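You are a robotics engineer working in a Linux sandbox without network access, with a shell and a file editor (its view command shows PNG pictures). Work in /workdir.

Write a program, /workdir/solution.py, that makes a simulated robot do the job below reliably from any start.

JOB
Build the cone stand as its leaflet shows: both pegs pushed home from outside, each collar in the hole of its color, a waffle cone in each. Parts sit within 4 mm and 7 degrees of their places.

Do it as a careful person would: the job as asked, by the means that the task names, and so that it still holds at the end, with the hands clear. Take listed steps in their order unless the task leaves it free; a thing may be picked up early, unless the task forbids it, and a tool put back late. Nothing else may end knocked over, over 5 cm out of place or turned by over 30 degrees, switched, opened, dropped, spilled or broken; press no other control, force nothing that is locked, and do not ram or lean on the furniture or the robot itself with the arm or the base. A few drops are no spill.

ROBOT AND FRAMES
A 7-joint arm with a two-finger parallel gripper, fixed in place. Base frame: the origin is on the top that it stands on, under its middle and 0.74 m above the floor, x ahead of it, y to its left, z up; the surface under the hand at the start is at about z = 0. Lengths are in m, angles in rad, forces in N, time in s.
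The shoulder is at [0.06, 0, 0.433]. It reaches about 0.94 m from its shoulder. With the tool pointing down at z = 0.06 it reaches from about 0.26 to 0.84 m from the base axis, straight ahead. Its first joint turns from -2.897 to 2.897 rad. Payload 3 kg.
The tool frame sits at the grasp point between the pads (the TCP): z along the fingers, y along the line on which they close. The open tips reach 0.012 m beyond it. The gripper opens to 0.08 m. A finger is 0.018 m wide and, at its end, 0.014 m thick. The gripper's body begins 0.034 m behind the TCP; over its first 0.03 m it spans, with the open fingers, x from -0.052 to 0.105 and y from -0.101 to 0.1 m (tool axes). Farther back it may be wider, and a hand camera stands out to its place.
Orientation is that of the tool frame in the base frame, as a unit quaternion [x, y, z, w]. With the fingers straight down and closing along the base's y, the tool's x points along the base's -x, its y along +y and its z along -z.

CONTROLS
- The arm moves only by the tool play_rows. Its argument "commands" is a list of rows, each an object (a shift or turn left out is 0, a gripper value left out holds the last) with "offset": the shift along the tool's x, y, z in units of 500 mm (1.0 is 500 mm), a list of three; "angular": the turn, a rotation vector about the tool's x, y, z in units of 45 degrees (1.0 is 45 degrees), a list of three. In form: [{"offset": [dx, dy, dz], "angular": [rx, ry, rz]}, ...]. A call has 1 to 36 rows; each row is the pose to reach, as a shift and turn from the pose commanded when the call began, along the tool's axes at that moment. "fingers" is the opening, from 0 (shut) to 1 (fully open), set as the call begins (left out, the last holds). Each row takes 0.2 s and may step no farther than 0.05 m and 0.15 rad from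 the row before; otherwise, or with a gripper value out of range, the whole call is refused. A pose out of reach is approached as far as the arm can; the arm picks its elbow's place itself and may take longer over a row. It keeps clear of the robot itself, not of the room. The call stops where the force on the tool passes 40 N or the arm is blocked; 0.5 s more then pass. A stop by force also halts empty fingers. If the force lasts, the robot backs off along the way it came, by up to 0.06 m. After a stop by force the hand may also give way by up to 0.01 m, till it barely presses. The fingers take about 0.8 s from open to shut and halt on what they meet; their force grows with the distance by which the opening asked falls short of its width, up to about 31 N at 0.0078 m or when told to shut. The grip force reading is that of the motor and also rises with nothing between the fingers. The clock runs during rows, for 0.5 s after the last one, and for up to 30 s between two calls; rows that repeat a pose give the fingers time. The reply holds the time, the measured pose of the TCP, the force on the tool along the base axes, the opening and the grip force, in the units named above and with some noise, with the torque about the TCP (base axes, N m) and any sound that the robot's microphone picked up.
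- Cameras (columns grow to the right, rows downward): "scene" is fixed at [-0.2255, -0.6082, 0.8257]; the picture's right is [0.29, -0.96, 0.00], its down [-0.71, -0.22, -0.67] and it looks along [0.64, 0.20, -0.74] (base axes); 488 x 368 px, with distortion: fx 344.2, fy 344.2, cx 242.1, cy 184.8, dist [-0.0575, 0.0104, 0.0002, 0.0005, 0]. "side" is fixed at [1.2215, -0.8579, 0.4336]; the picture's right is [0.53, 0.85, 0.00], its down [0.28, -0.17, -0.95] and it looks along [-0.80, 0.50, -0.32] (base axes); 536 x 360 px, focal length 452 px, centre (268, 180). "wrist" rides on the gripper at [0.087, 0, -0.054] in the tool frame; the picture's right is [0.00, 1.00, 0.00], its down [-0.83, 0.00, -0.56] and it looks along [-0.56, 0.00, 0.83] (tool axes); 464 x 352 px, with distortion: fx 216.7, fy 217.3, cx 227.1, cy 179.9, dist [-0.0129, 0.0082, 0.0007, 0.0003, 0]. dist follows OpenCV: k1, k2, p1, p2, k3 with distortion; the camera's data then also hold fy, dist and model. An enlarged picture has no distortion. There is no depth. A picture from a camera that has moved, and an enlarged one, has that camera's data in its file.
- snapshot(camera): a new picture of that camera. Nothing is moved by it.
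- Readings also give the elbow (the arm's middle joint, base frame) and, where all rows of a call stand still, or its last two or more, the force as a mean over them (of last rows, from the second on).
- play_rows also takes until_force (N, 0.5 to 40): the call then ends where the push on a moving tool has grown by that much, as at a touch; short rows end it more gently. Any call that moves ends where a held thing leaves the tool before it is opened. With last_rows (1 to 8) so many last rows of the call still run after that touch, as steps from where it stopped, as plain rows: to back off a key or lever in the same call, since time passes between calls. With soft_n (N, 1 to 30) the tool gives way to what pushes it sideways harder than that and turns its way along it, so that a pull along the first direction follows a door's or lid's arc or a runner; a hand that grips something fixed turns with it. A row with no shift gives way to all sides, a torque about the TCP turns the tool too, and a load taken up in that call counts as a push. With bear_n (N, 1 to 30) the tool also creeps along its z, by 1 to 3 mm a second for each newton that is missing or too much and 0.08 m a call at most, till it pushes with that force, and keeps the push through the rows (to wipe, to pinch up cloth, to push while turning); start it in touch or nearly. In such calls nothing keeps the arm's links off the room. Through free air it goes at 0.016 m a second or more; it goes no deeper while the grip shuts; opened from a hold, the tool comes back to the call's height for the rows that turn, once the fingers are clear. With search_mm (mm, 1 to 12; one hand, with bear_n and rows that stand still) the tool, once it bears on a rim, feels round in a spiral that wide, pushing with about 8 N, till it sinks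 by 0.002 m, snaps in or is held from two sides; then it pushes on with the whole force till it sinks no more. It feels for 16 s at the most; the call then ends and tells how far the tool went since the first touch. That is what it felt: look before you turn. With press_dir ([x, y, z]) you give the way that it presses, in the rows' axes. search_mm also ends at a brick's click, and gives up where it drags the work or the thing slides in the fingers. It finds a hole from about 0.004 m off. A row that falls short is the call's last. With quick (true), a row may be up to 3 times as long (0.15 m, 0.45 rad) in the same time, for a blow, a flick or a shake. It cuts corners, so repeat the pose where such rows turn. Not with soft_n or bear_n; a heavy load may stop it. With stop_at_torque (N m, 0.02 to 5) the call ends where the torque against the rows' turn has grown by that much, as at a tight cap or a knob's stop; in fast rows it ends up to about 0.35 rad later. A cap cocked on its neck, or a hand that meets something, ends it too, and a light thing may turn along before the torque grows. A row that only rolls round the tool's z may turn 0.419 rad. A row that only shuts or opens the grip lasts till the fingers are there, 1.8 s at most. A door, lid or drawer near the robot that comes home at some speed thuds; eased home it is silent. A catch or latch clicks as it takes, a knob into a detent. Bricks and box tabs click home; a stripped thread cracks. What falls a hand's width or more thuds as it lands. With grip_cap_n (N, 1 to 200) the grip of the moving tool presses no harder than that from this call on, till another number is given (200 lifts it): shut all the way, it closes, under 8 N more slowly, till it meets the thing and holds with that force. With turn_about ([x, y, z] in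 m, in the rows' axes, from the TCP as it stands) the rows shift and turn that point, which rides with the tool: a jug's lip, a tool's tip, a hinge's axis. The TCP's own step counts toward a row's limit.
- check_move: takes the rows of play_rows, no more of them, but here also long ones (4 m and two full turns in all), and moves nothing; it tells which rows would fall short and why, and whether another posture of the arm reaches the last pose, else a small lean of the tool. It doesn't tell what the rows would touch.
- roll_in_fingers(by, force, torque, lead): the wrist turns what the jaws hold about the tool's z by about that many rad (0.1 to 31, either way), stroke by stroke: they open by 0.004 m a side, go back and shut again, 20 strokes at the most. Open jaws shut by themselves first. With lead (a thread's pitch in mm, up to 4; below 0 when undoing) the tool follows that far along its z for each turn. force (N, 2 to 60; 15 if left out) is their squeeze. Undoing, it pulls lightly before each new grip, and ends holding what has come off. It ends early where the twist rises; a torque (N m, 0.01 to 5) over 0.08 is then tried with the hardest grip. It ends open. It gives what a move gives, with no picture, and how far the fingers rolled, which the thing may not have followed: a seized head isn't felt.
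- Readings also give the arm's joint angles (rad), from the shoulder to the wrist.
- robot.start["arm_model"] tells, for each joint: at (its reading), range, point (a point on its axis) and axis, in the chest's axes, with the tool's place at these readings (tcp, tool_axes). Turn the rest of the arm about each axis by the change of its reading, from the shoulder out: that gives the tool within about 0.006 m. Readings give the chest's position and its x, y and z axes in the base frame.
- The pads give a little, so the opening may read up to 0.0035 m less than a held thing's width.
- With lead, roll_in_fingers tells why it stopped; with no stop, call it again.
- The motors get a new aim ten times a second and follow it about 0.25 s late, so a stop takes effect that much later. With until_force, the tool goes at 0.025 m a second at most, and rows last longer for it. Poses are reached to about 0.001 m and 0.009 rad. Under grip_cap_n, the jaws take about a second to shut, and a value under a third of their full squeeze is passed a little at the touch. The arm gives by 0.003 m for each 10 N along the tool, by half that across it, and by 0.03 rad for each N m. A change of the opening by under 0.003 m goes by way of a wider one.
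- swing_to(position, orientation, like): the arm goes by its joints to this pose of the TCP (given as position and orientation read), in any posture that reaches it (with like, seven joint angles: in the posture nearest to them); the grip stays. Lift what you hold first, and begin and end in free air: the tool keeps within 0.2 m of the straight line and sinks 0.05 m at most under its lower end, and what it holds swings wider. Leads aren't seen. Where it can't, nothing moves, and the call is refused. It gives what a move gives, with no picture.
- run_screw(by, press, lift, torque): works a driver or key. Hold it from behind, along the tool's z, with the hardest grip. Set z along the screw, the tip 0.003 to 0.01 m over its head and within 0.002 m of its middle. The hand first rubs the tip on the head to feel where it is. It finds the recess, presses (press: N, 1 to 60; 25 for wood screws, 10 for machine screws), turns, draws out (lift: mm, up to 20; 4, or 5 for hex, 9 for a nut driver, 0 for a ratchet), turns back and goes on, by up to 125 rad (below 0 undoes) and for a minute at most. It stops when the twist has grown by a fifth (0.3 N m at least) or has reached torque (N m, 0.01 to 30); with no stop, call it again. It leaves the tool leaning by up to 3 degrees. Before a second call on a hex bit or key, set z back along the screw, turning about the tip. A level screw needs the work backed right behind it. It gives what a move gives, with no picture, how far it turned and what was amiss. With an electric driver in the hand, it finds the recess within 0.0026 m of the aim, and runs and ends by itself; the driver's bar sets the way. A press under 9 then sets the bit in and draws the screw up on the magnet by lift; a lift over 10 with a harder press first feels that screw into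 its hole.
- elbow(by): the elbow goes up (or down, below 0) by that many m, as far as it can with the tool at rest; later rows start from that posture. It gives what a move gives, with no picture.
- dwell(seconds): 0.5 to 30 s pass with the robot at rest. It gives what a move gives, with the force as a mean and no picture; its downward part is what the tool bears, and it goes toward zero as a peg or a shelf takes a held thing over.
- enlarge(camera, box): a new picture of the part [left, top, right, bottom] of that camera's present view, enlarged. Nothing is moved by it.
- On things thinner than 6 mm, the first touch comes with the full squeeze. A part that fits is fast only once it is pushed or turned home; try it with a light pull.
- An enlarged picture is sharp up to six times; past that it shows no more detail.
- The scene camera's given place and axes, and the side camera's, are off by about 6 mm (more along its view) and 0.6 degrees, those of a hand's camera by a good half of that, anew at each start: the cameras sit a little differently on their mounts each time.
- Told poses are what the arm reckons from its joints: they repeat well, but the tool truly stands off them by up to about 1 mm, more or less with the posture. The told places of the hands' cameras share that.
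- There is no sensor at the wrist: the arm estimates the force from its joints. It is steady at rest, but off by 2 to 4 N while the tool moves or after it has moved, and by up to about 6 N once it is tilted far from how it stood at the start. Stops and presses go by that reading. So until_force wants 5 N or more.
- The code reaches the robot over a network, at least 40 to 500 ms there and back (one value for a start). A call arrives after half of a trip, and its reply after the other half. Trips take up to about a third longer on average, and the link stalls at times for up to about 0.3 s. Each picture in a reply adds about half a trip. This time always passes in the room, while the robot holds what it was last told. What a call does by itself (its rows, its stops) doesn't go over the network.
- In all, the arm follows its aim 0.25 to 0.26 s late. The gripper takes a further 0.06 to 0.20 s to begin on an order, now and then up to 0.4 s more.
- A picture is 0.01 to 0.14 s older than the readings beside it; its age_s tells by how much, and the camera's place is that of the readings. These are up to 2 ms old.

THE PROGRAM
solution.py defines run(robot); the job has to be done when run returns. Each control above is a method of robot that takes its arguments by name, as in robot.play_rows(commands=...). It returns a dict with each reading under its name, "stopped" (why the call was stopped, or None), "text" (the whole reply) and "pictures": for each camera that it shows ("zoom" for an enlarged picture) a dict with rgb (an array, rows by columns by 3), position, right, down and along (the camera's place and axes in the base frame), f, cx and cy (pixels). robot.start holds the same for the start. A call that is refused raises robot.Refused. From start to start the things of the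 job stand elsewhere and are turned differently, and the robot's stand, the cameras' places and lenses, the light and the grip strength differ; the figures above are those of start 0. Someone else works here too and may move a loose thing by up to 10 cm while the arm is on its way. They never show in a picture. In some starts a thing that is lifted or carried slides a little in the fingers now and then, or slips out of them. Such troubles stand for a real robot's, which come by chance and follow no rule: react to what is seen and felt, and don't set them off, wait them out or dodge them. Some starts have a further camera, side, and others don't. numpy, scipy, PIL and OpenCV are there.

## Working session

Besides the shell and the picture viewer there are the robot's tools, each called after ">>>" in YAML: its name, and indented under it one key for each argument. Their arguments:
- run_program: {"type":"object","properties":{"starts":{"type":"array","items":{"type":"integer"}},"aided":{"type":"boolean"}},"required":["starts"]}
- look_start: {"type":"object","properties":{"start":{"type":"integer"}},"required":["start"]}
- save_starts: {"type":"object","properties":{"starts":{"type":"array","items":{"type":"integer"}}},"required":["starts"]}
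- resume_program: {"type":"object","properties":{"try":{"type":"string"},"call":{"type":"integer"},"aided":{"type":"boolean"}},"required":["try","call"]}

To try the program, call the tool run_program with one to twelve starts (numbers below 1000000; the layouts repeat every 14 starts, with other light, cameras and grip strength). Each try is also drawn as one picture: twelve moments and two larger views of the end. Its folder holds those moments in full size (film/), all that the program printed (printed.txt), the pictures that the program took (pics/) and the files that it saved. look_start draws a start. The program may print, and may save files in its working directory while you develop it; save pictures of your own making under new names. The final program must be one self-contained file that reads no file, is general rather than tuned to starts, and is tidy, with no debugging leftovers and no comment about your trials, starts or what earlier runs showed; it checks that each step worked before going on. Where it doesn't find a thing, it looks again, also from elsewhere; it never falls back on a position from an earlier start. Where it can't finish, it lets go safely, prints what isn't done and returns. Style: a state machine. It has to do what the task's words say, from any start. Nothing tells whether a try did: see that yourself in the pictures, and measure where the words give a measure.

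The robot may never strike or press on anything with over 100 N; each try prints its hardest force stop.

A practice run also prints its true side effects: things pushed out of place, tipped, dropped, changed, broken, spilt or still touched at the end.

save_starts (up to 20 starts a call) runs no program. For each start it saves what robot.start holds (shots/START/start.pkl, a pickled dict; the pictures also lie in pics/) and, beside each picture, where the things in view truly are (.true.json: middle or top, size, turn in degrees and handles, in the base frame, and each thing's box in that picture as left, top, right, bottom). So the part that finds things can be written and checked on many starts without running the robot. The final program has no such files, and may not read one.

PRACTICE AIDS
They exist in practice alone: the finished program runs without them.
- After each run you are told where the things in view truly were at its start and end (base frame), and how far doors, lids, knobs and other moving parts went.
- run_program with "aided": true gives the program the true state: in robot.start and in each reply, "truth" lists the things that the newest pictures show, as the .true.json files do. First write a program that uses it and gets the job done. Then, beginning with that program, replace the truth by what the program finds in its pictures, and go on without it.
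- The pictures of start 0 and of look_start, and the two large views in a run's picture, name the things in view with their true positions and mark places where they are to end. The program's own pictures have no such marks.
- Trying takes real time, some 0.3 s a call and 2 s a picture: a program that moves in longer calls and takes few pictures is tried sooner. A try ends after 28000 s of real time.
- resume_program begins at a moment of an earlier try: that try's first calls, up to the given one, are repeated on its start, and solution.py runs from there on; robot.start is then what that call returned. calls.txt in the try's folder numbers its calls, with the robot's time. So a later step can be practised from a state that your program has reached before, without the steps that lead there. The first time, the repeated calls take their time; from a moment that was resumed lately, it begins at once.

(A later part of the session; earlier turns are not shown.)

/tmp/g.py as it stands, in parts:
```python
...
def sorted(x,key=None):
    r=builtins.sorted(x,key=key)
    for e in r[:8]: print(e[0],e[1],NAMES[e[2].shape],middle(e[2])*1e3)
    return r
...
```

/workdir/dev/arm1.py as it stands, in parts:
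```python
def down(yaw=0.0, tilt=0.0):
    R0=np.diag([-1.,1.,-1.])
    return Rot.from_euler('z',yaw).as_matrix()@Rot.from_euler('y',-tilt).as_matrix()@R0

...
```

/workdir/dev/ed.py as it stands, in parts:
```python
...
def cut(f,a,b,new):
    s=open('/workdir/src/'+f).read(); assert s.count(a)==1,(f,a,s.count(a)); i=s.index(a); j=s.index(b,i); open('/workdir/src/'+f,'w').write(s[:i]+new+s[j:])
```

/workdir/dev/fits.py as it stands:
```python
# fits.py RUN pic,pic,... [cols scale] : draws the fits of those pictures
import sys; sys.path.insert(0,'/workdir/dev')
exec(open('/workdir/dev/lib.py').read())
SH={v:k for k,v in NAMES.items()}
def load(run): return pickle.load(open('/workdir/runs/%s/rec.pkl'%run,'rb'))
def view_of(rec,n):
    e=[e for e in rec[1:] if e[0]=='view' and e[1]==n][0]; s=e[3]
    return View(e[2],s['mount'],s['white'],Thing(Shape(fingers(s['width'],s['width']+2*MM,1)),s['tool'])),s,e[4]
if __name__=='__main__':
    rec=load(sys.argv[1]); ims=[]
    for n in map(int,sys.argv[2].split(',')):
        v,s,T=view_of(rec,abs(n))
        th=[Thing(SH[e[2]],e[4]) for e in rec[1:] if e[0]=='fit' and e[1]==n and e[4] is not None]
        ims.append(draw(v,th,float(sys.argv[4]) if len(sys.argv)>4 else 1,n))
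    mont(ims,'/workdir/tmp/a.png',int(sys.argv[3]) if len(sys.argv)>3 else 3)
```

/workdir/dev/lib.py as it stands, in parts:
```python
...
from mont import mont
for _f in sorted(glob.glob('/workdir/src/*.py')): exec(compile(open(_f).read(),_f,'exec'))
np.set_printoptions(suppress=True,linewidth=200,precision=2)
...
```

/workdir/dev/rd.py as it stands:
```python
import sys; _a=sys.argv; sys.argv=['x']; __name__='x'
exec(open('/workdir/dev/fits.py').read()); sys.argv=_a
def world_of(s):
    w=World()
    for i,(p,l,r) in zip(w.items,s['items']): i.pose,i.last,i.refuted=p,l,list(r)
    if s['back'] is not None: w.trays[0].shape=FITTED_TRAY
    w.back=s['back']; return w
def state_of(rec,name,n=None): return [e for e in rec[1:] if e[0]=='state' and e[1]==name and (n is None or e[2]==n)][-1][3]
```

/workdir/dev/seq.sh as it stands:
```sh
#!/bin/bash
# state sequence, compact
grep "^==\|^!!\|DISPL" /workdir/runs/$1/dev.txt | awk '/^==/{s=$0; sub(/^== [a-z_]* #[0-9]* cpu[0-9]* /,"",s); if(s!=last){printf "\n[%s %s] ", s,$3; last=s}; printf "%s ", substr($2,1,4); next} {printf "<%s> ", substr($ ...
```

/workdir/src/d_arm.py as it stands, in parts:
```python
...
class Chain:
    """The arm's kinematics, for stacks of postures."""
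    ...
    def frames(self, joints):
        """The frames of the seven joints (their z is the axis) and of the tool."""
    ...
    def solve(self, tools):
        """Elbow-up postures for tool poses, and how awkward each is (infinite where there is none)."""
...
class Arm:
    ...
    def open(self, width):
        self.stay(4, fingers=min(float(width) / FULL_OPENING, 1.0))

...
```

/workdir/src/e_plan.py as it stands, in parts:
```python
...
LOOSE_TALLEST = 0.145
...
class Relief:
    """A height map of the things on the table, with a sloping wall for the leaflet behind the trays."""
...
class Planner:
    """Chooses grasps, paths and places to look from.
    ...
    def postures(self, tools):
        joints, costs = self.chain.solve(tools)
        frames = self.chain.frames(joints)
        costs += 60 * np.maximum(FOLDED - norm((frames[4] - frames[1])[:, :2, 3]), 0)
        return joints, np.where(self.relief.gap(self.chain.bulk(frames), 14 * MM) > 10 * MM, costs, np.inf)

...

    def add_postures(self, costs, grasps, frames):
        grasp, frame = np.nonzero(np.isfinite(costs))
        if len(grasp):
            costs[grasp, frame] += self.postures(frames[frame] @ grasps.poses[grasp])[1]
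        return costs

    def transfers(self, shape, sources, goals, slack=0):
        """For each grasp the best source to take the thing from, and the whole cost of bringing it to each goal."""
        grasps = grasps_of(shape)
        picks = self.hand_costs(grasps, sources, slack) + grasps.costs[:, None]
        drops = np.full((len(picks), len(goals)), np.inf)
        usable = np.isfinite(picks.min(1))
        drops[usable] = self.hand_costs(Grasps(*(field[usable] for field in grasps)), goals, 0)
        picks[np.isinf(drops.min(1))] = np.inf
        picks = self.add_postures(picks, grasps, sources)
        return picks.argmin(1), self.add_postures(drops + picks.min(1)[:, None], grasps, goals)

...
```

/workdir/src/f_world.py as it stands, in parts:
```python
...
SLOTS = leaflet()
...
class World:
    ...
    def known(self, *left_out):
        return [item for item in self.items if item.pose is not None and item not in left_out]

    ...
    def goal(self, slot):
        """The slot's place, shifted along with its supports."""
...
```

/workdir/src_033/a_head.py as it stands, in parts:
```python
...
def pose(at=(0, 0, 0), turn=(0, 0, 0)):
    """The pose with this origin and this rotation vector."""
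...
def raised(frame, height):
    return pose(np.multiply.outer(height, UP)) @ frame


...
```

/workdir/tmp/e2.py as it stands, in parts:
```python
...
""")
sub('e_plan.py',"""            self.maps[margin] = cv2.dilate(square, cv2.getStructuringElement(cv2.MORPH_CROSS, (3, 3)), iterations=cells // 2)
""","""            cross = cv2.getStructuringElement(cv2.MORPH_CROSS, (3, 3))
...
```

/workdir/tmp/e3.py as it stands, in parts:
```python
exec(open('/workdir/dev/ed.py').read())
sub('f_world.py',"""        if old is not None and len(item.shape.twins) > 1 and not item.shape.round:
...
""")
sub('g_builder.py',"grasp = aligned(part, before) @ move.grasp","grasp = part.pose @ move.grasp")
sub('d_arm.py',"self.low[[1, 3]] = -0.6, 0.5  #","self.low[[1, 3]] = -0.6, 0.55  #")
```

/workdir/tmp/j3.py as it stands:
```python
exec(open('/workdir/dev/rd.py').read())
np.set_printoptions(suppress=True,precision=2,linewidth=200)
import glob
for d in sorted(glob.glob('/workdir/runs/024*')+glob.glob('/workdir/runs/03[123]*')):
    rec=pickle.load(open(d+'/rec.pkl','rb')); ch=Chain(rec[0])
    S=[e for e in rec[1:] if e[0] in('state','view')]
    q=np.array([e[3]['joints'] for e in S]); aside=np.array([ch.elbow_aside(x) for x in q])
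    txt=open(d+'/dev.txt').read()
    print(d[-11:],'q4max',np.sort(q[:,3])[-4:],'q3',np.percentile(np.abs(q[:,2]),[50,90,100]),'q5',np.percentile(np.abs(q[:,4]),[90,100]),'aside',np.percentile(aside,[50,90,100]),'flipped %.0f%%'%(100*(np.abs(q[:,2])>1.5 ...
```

>>> run_program:
  starts: [48,51,52,53,54,55]
  aided: true

```text
start 48: the program ran to its end; ended at 1631 s after 590 calls; force stops 0; side effects: none; picture: runs/035_start48/film.png
truly, at the start (base frame, m): slate foot middle [0.448, -0.294, 0.012], turned -1.0 degrees; drip dish middle [0.097, -0.322, 0.021], turned 0.0 degrees; upright middle [0.057, -0.232, 0.076], turned 0.0 degrees; locking peg middle [0.059, -0.482, 0.019], turned 0.0 degrees; drip dish middle [0.097, -0.407, 0.021], turned 0.0 degrees; upright middle [0.112, -0.232, 0.076], turned 0.0 degrees; locking peg middle [0.125, -0.482, 0.019], turned 180.0 degrees; cone rack middle [0.222, -0.343, 0.022], turned 90.0 degrees; cone collar middle [0.704, -0.467, 0.019], turned 0.0 degrees; waffle cone middle [0.798, -0.467, 0.07], turned 0.0 degrees; cone collar middle [0.704, -0.383, 0.019], turned 0.0 degrees; waffle cone middle [0.798, -0.383, 0.07], turned 0.0 degrees; cone collar middle [0.704, -0.299, 0.019], turned 0.0 degrees; waffle cone middle [0.798, -0.299, 0.07], turned 0.0 degrees; cone collar middle [0.704, -0.215, 0.019], turned 0.0 degrees; waffle cone middle [0.798, -0.215, 0.07], turned 0.0 degrees
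truly, at the end (base frame, m): slate foot middle [0.448, -0.294, 0.012], turned -1.0 degrees; drip dish middle [0.387, -0.293, 0.027], turned 0.0 degrees; upright middle [0.588, -0.296, 0.071], turned -1.0 degrees; locking peg middle [0.59, -0.296, 0.123], turned 179.0 degrees; drip dish middle [0.511, -0.295, 0.027], turned 179.0 degrees; upright middle [0.308, -0.294, 0.071], turned -1.0 degrees; locking peg middle [0.306, -0.294, 0.123], turned -1.0 degrees; cone rack middle [0.447, -0.295, 0.11], turned 0.0 degrees; cone collar middle [0.416, -0.295, 0.115], turned -8.0 degrees; waffle cone middle [0.54, -0.297, 0.103], turned -171.0 degrees; cone collar middle [0.54, -0.297, 0.115], turned 6.0 degrees; waffle cone middle [0.479, -0.296, 0.103], turned 9.0 degrees; cone collar middle [0.354, -0.295, 0.115], turned 50.0 degrees; waffle cone middle [0.354, -0.295, 0.103], turned 126.0 degrees; cone collar middle [0.479, -0.296, 0.115], turned 119.0 degrees; waffle cone middle [0.416, -0.295, 0.103], turned -158.0 degrees
The cone stand is built.
cpu 392 calls 590 pics 179

start 51: the program ran to its end; ended at 1424 s after 532 calls; force stops 0; side effects: none; picture: runs/035_start51/film.png
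truly, at the start (base frame, m): slate foot middle [0.467, -0.324, 0.012], turned -5.0 degrees; drip dish middle [0.093, -0.315, 0.021], turned 0.0 degrees; upright middle [0.053, -0.225, 0.076], turned 0.0 degrees; locking peg middle [0.055, -0.475, 0.019], turned 0.0 degrees; drip dish middle [0.093, -0.4, 0.021], turned 0.0 degrees; upright middle [0.108, -0.225, 0.076], turned 0.0 degrees; locking peg middle [0.122, -0.475, 0.019], turned -180.0 degrees; cone rack middle [0.218, -0.335, 0.022], turned 90.0 degrees; cone collar middle [0.704, -0.467, 0.019], turned 0.0 degrees; waffle cone middle [0.798, -0.467, 0.07], turned 0.0 degrees; cone collar middle [0.704, -0.383, 0.019], turned 0.0 degrees; waffle cone middle [0.798, -0.383, 0.07], turned 0.0 degrees; cone collar middle [0.704, -0.299, 0.019], turned 0.0 degrees; waffle cone middle [0.798, -0.299, 0.07], turned 0.0 degrees; cone collar middle [0.704, -0.215, 0.019], turned 0.0 degrees; waffle cone middle [0.798, -0.215, 0.07], turned 0.0 degrees
truly, at the end (base frame, m): slate foot middle [0.465, -0.324, 0.012], turned -5.0 degrees; drip dish middle [0.404, -0.318, 0.027], turned -5.0 degrees; upright middle [0.604, -0.336, 0.071], turned -5.0 degrees; locking peg middle [0.608, -0.336, 0.123], turned 174.0 degrees; drip dish middle [0.526, -0.329, 0.027], turned 175.0 degrees; upright middle [0.325, -0.313, 0.071], turned -5.0 degrees; locking peg middle [0.323, -0.312, 0.123], turned -5.0 degrees; cone rack middle [0.464, -0.324, 0.11], turned -5.0 degrees; cone collar middle [0.433, -0.321, 0.115], turned -3.0 degrees; waffle cone middle [0.558, -0.332, 0.103], turned 95.0 degrees; cone collar middle [0.558, -0.332, 0.115], turned -4.0 degrees; waffle cone middle [0.433, -0.321, 0.103], turned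 121.0 degrees; cone collar middle [0.372, -0.317, 0.115], turned 18.0 degrees; waffle cone middle [0.372, -0.317, 0.103], turned 113.0 degrees; cone collar middle [0.495, -0.327, 0.115], turned 1.0 degrees; waffle cone middle [0.495, -0.327, 0.103], turned -176.0 degrees
The cone stand is built.
cpu 346 calls 532 pics 159

start 52: the program ran to its end; ended at 1314 s after 515 calls; force stops 0; side effects: none; picture: runs/035_start52/film.png
truly, at the start (base frame, m): slate foot middle [0.408, -0.335, 0.012], turned -5.0 degrees; drip dish middle [0.047, -0.322, 0.021], turned 0.0 degrees; upright middle [0.007, -0.232, 0.076], turned 0.0 degrees; locking peg middle [0.009, -0.482, 0.019], turned 0.0 degrees; drip dish middle [0.047, -0.407, 0.021], turned 0.0 degrees; upright middle [0.062, -0.232, 0.076], turned 0.0 degrees; locking peg middle [0.075, -0.482, 0.019], turned 180.0 degrees; cone rack middle [0.172, -0.343, 0.022], turned 90.0 degrees; cone collar middle [0.654, -0.467, 0.019], turned 0.0 degrees; waffle cone middle [0.748, -0.467, 0.07], turned 0.0 degrees; cone collar middle [0.654, -0.383, 0.019], turned 0.0 degrees; waffle cone middle [0.748, -0.383, 0.07], turned 0.0 degrees; cone collar middle [0.654, -0.299, 0.019], turned 0.0 degrees; waffle cone middle [0.748, -0.299, 0.07], turned 0.0 degrees; cone collar middle [0.654, -0.215, 0.019], turned 0.0 degrees; waffle cone middle [0.748, -0.215, 0.07], turned 0.0 degrees
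truly, at the end (base frame, m): slate foot middle [0.408, -0.335, 0.012], turned -5.0 degrees; drip dish middle [0.347, -0.33, 0.027], turned -4.0 degrees; upright middle [0.548, -0.347, 0.071], turned -5.0 degrees; locking peg middle [0.551, -0.347, 0.123], turned 175.0 degrees; drip dish middle [0.471, -0.341, 0.027], turned 175.0 degrees; upright middle [0.269, -0.324, 0.071], turned -5.0 degrees; locking peg middle [0.266, -0.324, 0.123], turned -5.0 degrees; cone rack middle [0.408, -0.336, 0.11], turned -5.0 degrees; cone collar middle [0.376, -0.333, 0.115], turned -10.0 degrees; waffle cone middle [0.501, -0.344, 0.103], turned 85.0 degrees; cone collar middle [0.501, -0.344, 0.115], turned -7.0 degrees; waffle cone middle [0.376, -0.333, 0.103], turned 110.0 degrees; cone collar middle [0.314, -0.328, 0.115], turned 27.0 degrees; waffle cone middle [0.314, -0.328, 0.103], turned 144.0 degrees; cone collar middle [0.438, -0.338, 0.115], turned -5.0 degrees; waffle cone middle [0.438, -0.338, 0.103], turned -88.0 degrees
The cone stand is built.
cpu 320 calls 515 pics 156

start 53: the program ran to its end; ended at 1695 s after 563 calls; force stops 0; side effects: none; picture: runs/035_start53/film.png
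truly, at the start (base frame, m): slate foot middle [0.416, -0.334, 0.012], turned 1.0 degrees; drip dish middle [0.047, -0.322, 0.021], turned 0.0 degrees; upright middle [0.007, -0.232, 0.076], turned 0.0 degrees; locking peg middle [0.009, -0.482, 0.019], turned 0.0 degrees; drip dish middle [0.047, -0.407, 0.021], turned 0.0 degrees; upright middle [0.062, -0.232, 0.076], turned 0.0 degrees; locking peg middle [0.075, -0.482, 0.019], turned 180.0 degrees; cone rack middle [0.172, -0.343, 0.022], turned 90.0 degrees; cone collar middle [0.654, -0.467, 0.019], turned 0.0 degrees; waffle cone middle [0.748, -0.467, 0.07], turned 0.0 degrees; cone collar middle [0.654, -0.383, 0.019], turned 0.0 degrees; waffle cone middle [0.748, -0.383, 0.07], turned 0.0 degrees; cone collar middle [0.654, -0.299, 0.019], turned 0.0 degrees; waffle cone middle [0.748, -0.299, 0.07], turned 0.0 degrees; cone collar middle [0.654, -0.215, 0.019], turned 0.0 degrees; waffle cone middle [0.748, -0.215, 0.07], turned 0.0 degrees
truly, at the end (base frame, m): slate foot middle [0.416, -0.334, 0.012], turned 1.0 degrees; drip dish middle [0.353, -0.335, 0.027], turned -180.0 degrees; upright middle [0.556, -0.331, 0.071], turned 1.0 degrees; locking peg middle [0.558, -0.331, 0.123], turned -179.0 degrees; drip dish middle [0.479, -0.333, 0.027], turned -179.0 degrees; upright middle [0.276, -0.338, 0.071], turned 1.0 degrees; locking peg middle [0.274, -0.337, 0.123], turned 1.0 degrees; cone rack middle [0.416, -0.334, 0.11], turned 1.0 degrees; cone collar middle [0.385, -0.335, 0.115], turned -21.0 degrees; waffle cone middle [0.509, -0.332, 0.103], turned 39.0 degrees; cone collar middle [0.509, -0.332, 0.115], turned -8.0 degrees; waffle cone middle [0.385, -0.335, 0.103], turned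 49.0 degrees; cone collar middle [0.323, -0.336, 0.115], turned 18.0 degrees; waffle cone middle [0.323, -0.336, 0.103], turned 114.0 degrees; cone collar middle [0.447, -0.334, 0.115], turned -5.0 degrees; waffle cone middle [0.447, -0.334, 0.103], turned -84.0 degrees
carry: the arm was stopped (stopped in row 8: the held thing left the tool; the commanded pose is now the measured one)
carry: the arm was stopped (stopped in row 8: the held thing left the tool; the commanded pose is now the measured one)
carry: the arm was stopped (stopped in row 17: the held thing left the tool; the commanded pose is now the measured one)
The cone stand is built.
cpu 405 calls 563 pics 175

start 54: the program ran to its end; ended at 1902 s after 697 calls; force stops 0; side effects: none; picture: runs/035_start54/film.png
truly, at the start (base frame, m): slate foot middle [0.452, -0.332, 0.012], turned -9.0 degrees; drip dish middle [0.094, -0.322, 0.021], turned -2.0 degrees; upright middle [0.057, -0.231, 0.076], turned -2.0 degrees; locking peg middle [0.051, -0.481, 0.019], turned -2.0 degrees; drip dish middle [0.092, -0.407, 0.021], turned -2.0 degrees; upright middle [0.112, -0.233, 0.076], turned -2.0 degrees; locking peg middle [0.117, -0.483, 0.019], turned 178.0 degrees; cone rack middle [0.219, -0.347, 0.022], turned 88.0 degrees; cone collar middle [0.704, -0.467, 0.019], turned 0.0 degrees; waffle cone middle [0.798, -0.467, 0.07], turned 0.0 degrees; cone collar middle [0.704, -0.383, 0.019], turned 0.0 degrees; waffle cone middle [0.798, -0.383, 0.07], turned 0.0 degrees; cone collar middle [0.704, -0.299, 0.019], turned 0.0 degrees; waffle cone middle [0.798, -0.299, 0.07], turned 0.0 degrees; cone collar middle [0.704, -0.215, 0.019], turned 0.0 degrees; waffle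 cone middle [0.798, -0.215, 0.07], turned 0.0 degrees
truly, at the end (base frame, m): slate foot middle [0.452, -0.332, 0.012], turned -9.0 degrees; drip dish middle [0.391, -0.322, 0.027], turned -8.0 degrees; upright middle [0.59, -0.353, 0.071], turned -9.0 degrees; locking peg middle [0.592, -0.354, 0.123], turned 171.0 degrees; drip dish middle [0.513, -0.342, 0.027], turned 171.0 degrees; upright middle [0.313, -0.311, 0.071], turned -9.0 degrees; locking peg middle [0.31, -0.31, 0.123], turned -9.0 degrees; cone rack middle [0.452, -0.333, 0.11], turned -9.0 degrees; cone collar middle [0.42, -0.328, 0.115], turned -9.0 degrees; waffle cone middle [0.543, -0.346, 0.103], turned 89.0 degrees; cone collar middle [0.543, -0.346, 0.115], turned -8.0 degrees; waffle cone middle [0.42, -0.328, 0.103], turned 55.0 degrees; cone collar middle [0.359, -0.319, 0.115], turned -9.0 degrees; waffle cone middle [0.359, -0.319, 0.103], turned 175.0 degrees; cone collar middle [0.483, -0.338, 0.115], turned 15.0 degrees; waffle cone middle [0.483, -0.338, 0.103], turned -147.0 degrees
carry: the arm was stopped (stopped in row 14: the held thing left the tool; the commanded pose is now the measured one)
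carry: the arm was stopped (stopped in row 9: the held thing left the tool; the commanded pose is now the measured one)
carry: the arm was stopped (stopped in row 29: the held thing left the tool; the commanded pose is now the measured one)
carry: the arm was stopped (stopped in row 20: the held thing left the tool; the commanded pose is now the measured one)
carry: the arm was stopped (stopped in row 12: the held thing left the tool; the commanded pose is now the measured one)
inspect: the place is out of reach
inspect: the place is out of reach
carry: the arm was stopped (stopped in row 13: the held thing left the tool; the commanded pose is now the measured one)
carry: the arm was stopped (stopped in row 16: the held thing left the tool; the commanded pose is now the measured one)
The cone stand is built.
cpu 495 calls 697 pics 209

start 55: the program ran to its end; ended at 1334 s after 512 calls; force stops 0; side effects: none; picture: runs/035_start55/film.png
truly, at the start (base frame, m): slate foot middle [0.459, -0.332, 0.012], turned -6.0 degrees; drip dish middle [0.096, -0.307, 0.021], turned -4.0 degrees; upright middle [0.061, -0.215, 0.076], turned -4.0 degrees; locking peg middle [0.047, -0.464, 0.019], turned -4.0 degrees; drip dish middle [0.09, -0.392, 0.021], turned -4.0 degrees; upright middle [0.116, -0.218, 0.076], turned -4.0 degrees; locking peg middle [0.114, -0.469, 0.019], turned 176.0 degrees; cone rack middle [0.219, -0.336, 0.022], turned 86.0 degrees; cone collar middle [0.704, -0.467, 0.019], turned 0.0 degrees; waffle cone middle [0.798, -0.467, 0.07], turned 0.0 degrees; cone collar middle [0.704, -0.383, 0.019], turned 0.0 degrees; waffle cone middle [0.798, -0.383, 0.07], turned 0.0 degrees; cone collar middle [0.704, -0.299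, 0.019], turned 0.0 degrees; waffle cone middle [0.798, -0.299, 0.07], turned 0.0 degrees; cone collar middle [0.704, -0.215, 0.019], turned 0.0 degrees; waffle cone middle [0.798, -0.215, 0.07], turned 0.0 degrees
truly, at the end (base frame, m): slate foot middle [0.455, -0.332, 0.012], turned -6.0 degrees; drip dish middle [0.393, -0.325, 0.027], turned -6.0 degrees; upright middle [0.594, -0.347, 0.071], turned -6.0 degrees; locking peg middle [0.596, -0.347, 0.123], turned 174.0 degrees; drip dish middle [0.516, -0.337, 0.027], turned 174.0 degrees; upright middle [0.316, -0.318, 0.071], turned -6.0 degrees; locking peg middle [0.313, -0.317, 0.123], turned -6.0 degrees; cone rack middle [0.455, -0.333, 0.11], turned -6.0 degrees; cone collar middle [0.424, -0.329, 0.115], turned -13.0 degrees; waffle cone middle [0.547, -0.343, 0.102], turned 107.0 degrees; cone collar middle [0.547, -0.343, 0.115], turned -14.0 degrees; waffle cone middle [0.424, -0.329, 0.102], turned 36.0 degrees; cone collar middle [0.362, -0.323, 0.115], turned 9.0 degrees; waffle cone middle [0.362, -0.323, 0.103], turned 166.0 degrees; cone collar middle [0.485, -0.336, 0.115], turned 7.0 degrees; waffle cone middle [0.485, -0.336, 0.102], turned -134.0 degrees
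The cone stand is built.
cpu 317 calls 512 pics 154
```

```bash
cd /workdir; ls runs/035_start54; sed -i "s#glob.glob('/workdir/runs/024\*')+glob.glob('/workdir/runs/03\[123\]\*')#glob.glob('/workdir/runs/035*')#" tmp/j3.py; python3 tmp/j3.py; dev/seq.sh 035_start54 | grep "TROU\|sear\|redi\|set_\|shov\|let_" | cut -c1-170; n=$(grep -n "out of reach$" runs/035_start54/dev.txt | head -1 | cut -d: -f1); sed -n "$((n-12)),$((n+3))p" runs/035_start54/dev.txt | cut -c1-250
```

```text
calls.txt
dev.txt
film
film.png
pics
printed.txt
rec.pkl
solution.py
035_start48 q4max [2.88 2.88 2.89 2.89] q3 [0.09 0.41 0.62] q5 [0.79 2.04] aside [0.01 0.04 0.07] flipped 0% swings 42 elbow 13 blocked 0
035_start51 q4max [2.89 2.89 2.9  2.9 ] q3 [0.14 0.34 0.73] q5 [1.2  1.98] aside [0.01 0.03 0.06] flipped 0% swings 48 elbow 5 blocked 0
035_start52 q4max [2.88 2.88 2.9  2.9 ] q3 [0.15 0.36 0.62] q5 [1.17 2.23] aside [0.01 0.04 0.07] flipped 0% swings 33 elbow 6 blocked 0
035_start53 q4max [2.9 2.9 2.9 2.9] q3 [0.13 0.33 0.56] q5 [1.04 2.26] aside [0.01 0.03 0.06] flipped 0% swings 41 elbow 5 blocked 0
035_start54 q4max [2.89 2.89 2.95 2.95] q3 [0.14 0.42 0.83] q5 [0.74 1.95] aside [0.01 0.04 0.1 ] flipped 0% swings 51 elbow 11 blocked 0
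035_start55 q4max [2.88 2.88 2.88 2.88] q3 [0.13 0.41 0.57] q5 [1.16 2.25] aside [0.01 0.04 0.08] flipped 0% swings 40 elbow 6 blocked 0
sear sear cali sear sear sear cali sear sear sear choo 
[black collar #268] plan insp pick lift carr <!! TROUBLE the arm was stopped (stopped in row 14: the held > reco sear sear choo plan insp pick lift carr <!! TROUBLE the a
[cone in the purple collar (interim) #340] insp pick lift carr <!! TROUBLE the arm was stopped (stopped in row 29: the held > reco sear sear choo plan insp pick lift carr
[cone in the purple collar #375] insp pick lift carr <!! TROUBLE the arm was stopped (stopped in row 20: the held > reco sear sear choo plan 
[cone in the pink collar #456] insp pick lift carr <!! TROUBLE the arm was stopped (stopped in row 12: the held > reco sear sear choo plan insp <!! TROUBLE the place is o
[cone in the black collar #555] insp pick lift carr <!! TROUBLE the arm was stopped (stopped in row 13: the held > reco sear sear choo plan insp pick lift carr <!! TROUBL
   #473 t1257 14 finge=1.00 [ 200.2 -395.7  292.8] F [-0.5 -2.2  0.2] w79.9 q357 0.1 -0.1 0.5 -2.6  
   pic 144 #474 f251
     ftray True sup 0.84 col 0.84 seen 0.58 d [ 0.4 -1.2 -0.2] 0.1 
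     found cone [ 136.5 -346.    24.5] sup 0.86 col 0.93 seen 0.71 ERR [ 0.5 -0.7  0. ] yaw 85.2 tilt 79.3/101
     missing []
== search #474 cpu327 cone in the pink collar
== choose #474 cpu327 cone in the pink collar
== plan #474 cpu327 cone in the pink collar
   plan cone  w49 [ 164.  -301.7   48.5] tilt -24 cam 58 [ 431.9 -338.7  158.9] tilt 55 cam 141
== inspect #474 cpu327 cone in the pink collar
   #475 t1276 25 finge=0.79 [ 166.8 -306.3  182.2] F [-0.7 -3.6 -2.5] w63.0 q357 0.0 -1.6 0.3 -3.6  out of reach, approached as far as the arm can: row 22 (row 22: joint 7 at its end (1 is at the shoulder); short by 0.002 m and 0.052 rad)
   #476 t1277 6 finge=0.79 [ 166.2 -304.7  181.1] F [-0.6 -3.4 -2. ] w63.0 q357 0.0 -1.7 0.3 -3.6  out of reach, approached as far as the arm can: row 3 (row 3: joint 7 at its end (1 is at the shoulder); short by 0.002 m and 0.07 rad)
!! TROUBLE the place is out of reach
== recover #476 cpu327 cone in the pink collar
   #477 t1278 4  [ 166.2 -304.7  181. ] F [-0.4 -3.5 -2. ] w63.0 q357 0.0 -1.7 0.3 -3.6  
   #478 t1279 5  [ 165.5 -303.7  184.4] F [-1.1 -3.5 -3. ] w63.0 q357 0.0 -1.7 0.3 -3.6  out of reach, approached as far as the arm can: row 2 (row 2: joint 7 at its end (1 is at the shoulder); short by 0.015 m and 0.017 rad)
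```

View /workdir/runs/035_start54/film.png

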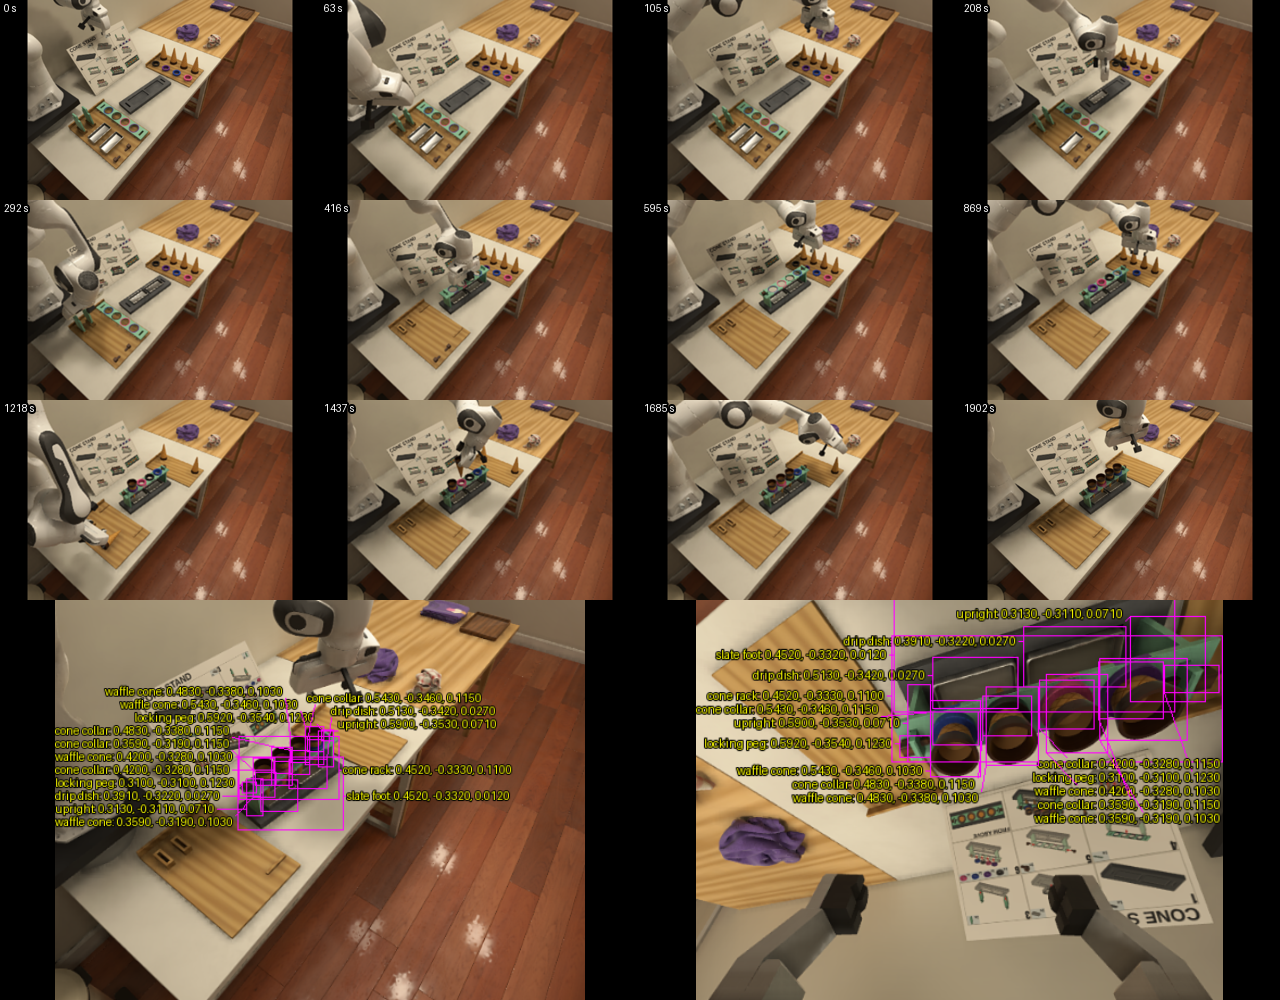

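```bash
cd /workdir; cp -r src src_035; grep -n "plan cone\|out of reach$" runs/035_start54/dev.txt | cut -c1-140 | sed -n 8,18p; cat > tmp/p9.py <<'EOF'
exec(open('/workdir/dev/rd.py').read())
import time
np.set_printoptions(suppress=True,precision=0,linewidth=200)
old=Planner.add_postures
def new(self, costs, grasps, frames):
    grasp, frame = np.nonzero(np.isfinite(costs))
    if len(grasp):
        tools = frames[frame] @ grasps.poses[grasp]
        costs[grasp, frame] += self.postures(tools)[1] + 3 * np.isinf(self.chain.solve(raised(tools, 0.12))[1])
    return costs
for run in sys.argv[1:]:
    rec=load(run); ch=Chain(rec[0]); T=[0,0]; n=0
    for e in rec[1:]:
        if e[0]=='state' and e[1]=='inspect':
            s=e[3]; w=world_of(s); part=w.items[s['part']]; slot=SLOTS[s['slot']]; out=[]
            for k,f in enumerate((old,new)):
                Planner.add_postures=f; t=time.process_time()
                pl=Planner(ch,Relief(w.known(part),w.back),None,LOOSE_TALLEST,0)
                m=(pl.detour if s['interim'] else pl.direct)(part,w.goal(slot)); T[k]+=time.process_time()-t
                out.append(m and ' '.join('%s t%.0f c%.0f'%(t[:3,3]*1e3,np.degrees(np.arccos(-t[2,2]*0.999999))*np.sign(t[2,0]),np.degrees(np.arctan2(t[1,0],t[0,0]))) for t in (part.pose@m.grasp,m.goal@m.grasp)))
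            n+=1
            if out[0]!=out[1]: print(run,e[2],slot.name,s['interim'],'\n   ',out[0],'\n   ',out[1],flush=True)
    print(run,n,'plans cpu',T,flush=True)
EOF
(python3 tmp/p9.py 035_start54 035_start52 > tmp/o1 & python3 tmp/p9.py 035_start53 035_start51 > tmp/o2; wait); cat tmp/o1 tmp/o2
```

```text
1091:   plan cone  w49 [ 164.  -301.7   48.5] tilt -24 cam 58 [ 431.9 -338.7  158.9] tilt 55 cam 141
1095:!! TROUBLE the place is out of reach
1110:   plan cone  w49 [ 161.8 -305.1   40.9] tilt -24 cam 58 [ 426.6 -325.9  154. ] tilt 55 cam -144
1114:!! TROUBLE the place is out of reach
1130:   plan cone interim w25 [ 122.  -360.3   30.8] tilt 2 cam -126 [  94.5 -357.2   29.2] tilt -1 cam 140
1173:   plan cone  w49 [ 147.7 -402.5   39. ] tilt 44 cam 140 [ 423.9 -333.9  156.1] tilt -35 cam -54
1224:   plan cone interim w25 [ 796.6 -218.8   92.5] tilt -35 cam -116 [ 109.3 -300.9   47.3] tilt 51 cam -160
1266:   plan cone  w49 [  51.9 -345.4   39.1] tilt 44 cam 28 [ 484.8 -342.3  156. ] tilt -35 cam -54
1305:   plan cone  w49 [  92.1 -420.1   39.1] tilt 44 cam 70 [ 484.8 -342.3  156. ] tilt -35 cam -54
1342:   plan cone  w49 [ 106.3 -423.9   40.4] tilt 43 cam 96 [ 484.8 -342.3  156. ] tilt -35 cam -54
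1396:   plan cone interim w25 [ 793.3 -466.9   92.6] tilt -40 cam 153 [ 110.4 -368.6   47.8] tilt 46 cam -180
035_start54 474 cone in the pink collar False 
    [ 164. -302.   49.] t-24 c58 [ 432. -339.  159.] t55 c141 
    [ 162. -306.   39.] t24 c-122 [ 424. -334.  153.] t-55 c-54
035_start54 482 cone in the pink collar False 
    [ 162. -305.   41.] t-24 c58 [ 427. -326.  154.] t55 c-144 
    [ 162. -305.   41.] t24 c-122 [ 425. -336.  154.] t-55 c-54
035_start54 30 plans cpu [92.06863571800005, 92.27751283000003]
035_start52 301 cone in the purple collar True 
    [ 745. -298.   92.] t55 c0 [  80. -348.   49.] t-31 c-0 
    [ 745. -298.   92.] t55 c0 [  55. -361.   49.] t-31 c-40
035_start52 19 plans cpu [36.97938174600003, 41.307533598000106]
035_start53 351 cone in the purple collar True 
    [ 739. -298.   93.] t55 c-2 [  97. -366.   50.] t-31 c0 
    [ 745. -299.   89.] t50 c-2 [  16. -306.   45.] t-36 c-180
035_start53 23 plans cpu [61.360522273, 61.633631868999984]
035_start51 315 cone in the purple collar True 
    [ 793. -299.   93.] t55 c-0 [ 146. -339.   51.] t-31 c-0 
    [ 793. -299.   93.] t55 c-0 [ 144. -346.   51.] t-31 c-20
035_start51 20 plans cpu [39.32524489100007, 44.00903122799991]
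```

```bash
cd /workdir; cat > tmp/e.py <<'EOF'
exec(open('/workdir/dev/ed.py').read())
cut('e_plan.py','    def add_postures(','    def transfers(','''    def add_postures(self, costs, grasps, frames):
        """Adds how ill the arm stands, and more where it cannot come straight down."""
        grasp, frame = np.nonzero(np.isfinite(costs))
        if len(grasp):
            tools = frames[frame] @ grasps.poses[grasp]
            costs[grasp, frame] += self.postures(tools)[1] + 3 * np.isinf(self.chain.solve(raised(tools, 0.12))[1])
        return costs

''')
import glob
for f in sorted(glob.glob('/workdir/src/*.py')):
    s=open(f).read().rstrip('\n'); open(f,'w').write(s+('\n' if f.endswith('g_builder.py') else '\n\n\n'))
EOF
python3 tmp/e.py; awk 'length>120' src/*.py; dev/mk.sh final; grep -n -B3 "^# -----" solution.py | head -40; grep -n "open(\|pickle\|truth\|import " solution.py; python3 -m pyflakes solution.py 2>&1 | head
```

```text
1998 solution.py
22-    """A step did not go as planned."""
23-
24-
25:# ---------------------------------------------------------------- poses (4 x 4, singly or in stacks)
--
112-    return rows[np.sort(np.random.default_rng(0).permutation(len(rows))[:count])]
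113-
114-
115:# ---------------------------------------------------------------- models of the parts
--
392-    return np.vstack([rows[:, :3] for p in prisms for rows in (p.edges(step), p.skin(step))])
393-
394-
395:# ---------------------------------------------------------------- seeing
--
758-    return outdoes(rival, match, 0.07 if other else 0.16)
759-
760-
761:# ---------------------------------------------------------------- the arm
--
936-            raise Trouble(f'the arm cannot get there ({refusal})') from None
937-
938-
939:# ---------------------------------------------------------------- planning
--
1229-        return list(zip(tools, postures))[1:] if safe and np.isfinite(awkward) else []
1230-
1231-
1232:# ---------------------------------------------------------------- the stand, and what is known of the table
--
1482-        return hints
1483-
1484-
1485:# ---------------------------------------------------------------- the state machine
8:from collections import Counter, namedtuple
9:from copy import copy
10:from functools import cached_property, lru_cache
12:import cv2
13:import numpy as np
14:from scipy.spatial.transform import Rotation
921:    def open(self, width):
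1818:            arm.open(self.move.width + SPARE)
1901:        arm.open(arm.width + SPARE)
1926:        self.arm.open(self.move.width + SPARE)
1980:            arm.open(self.move.width + SPARE)
python3.13: No module named pyflakes
```

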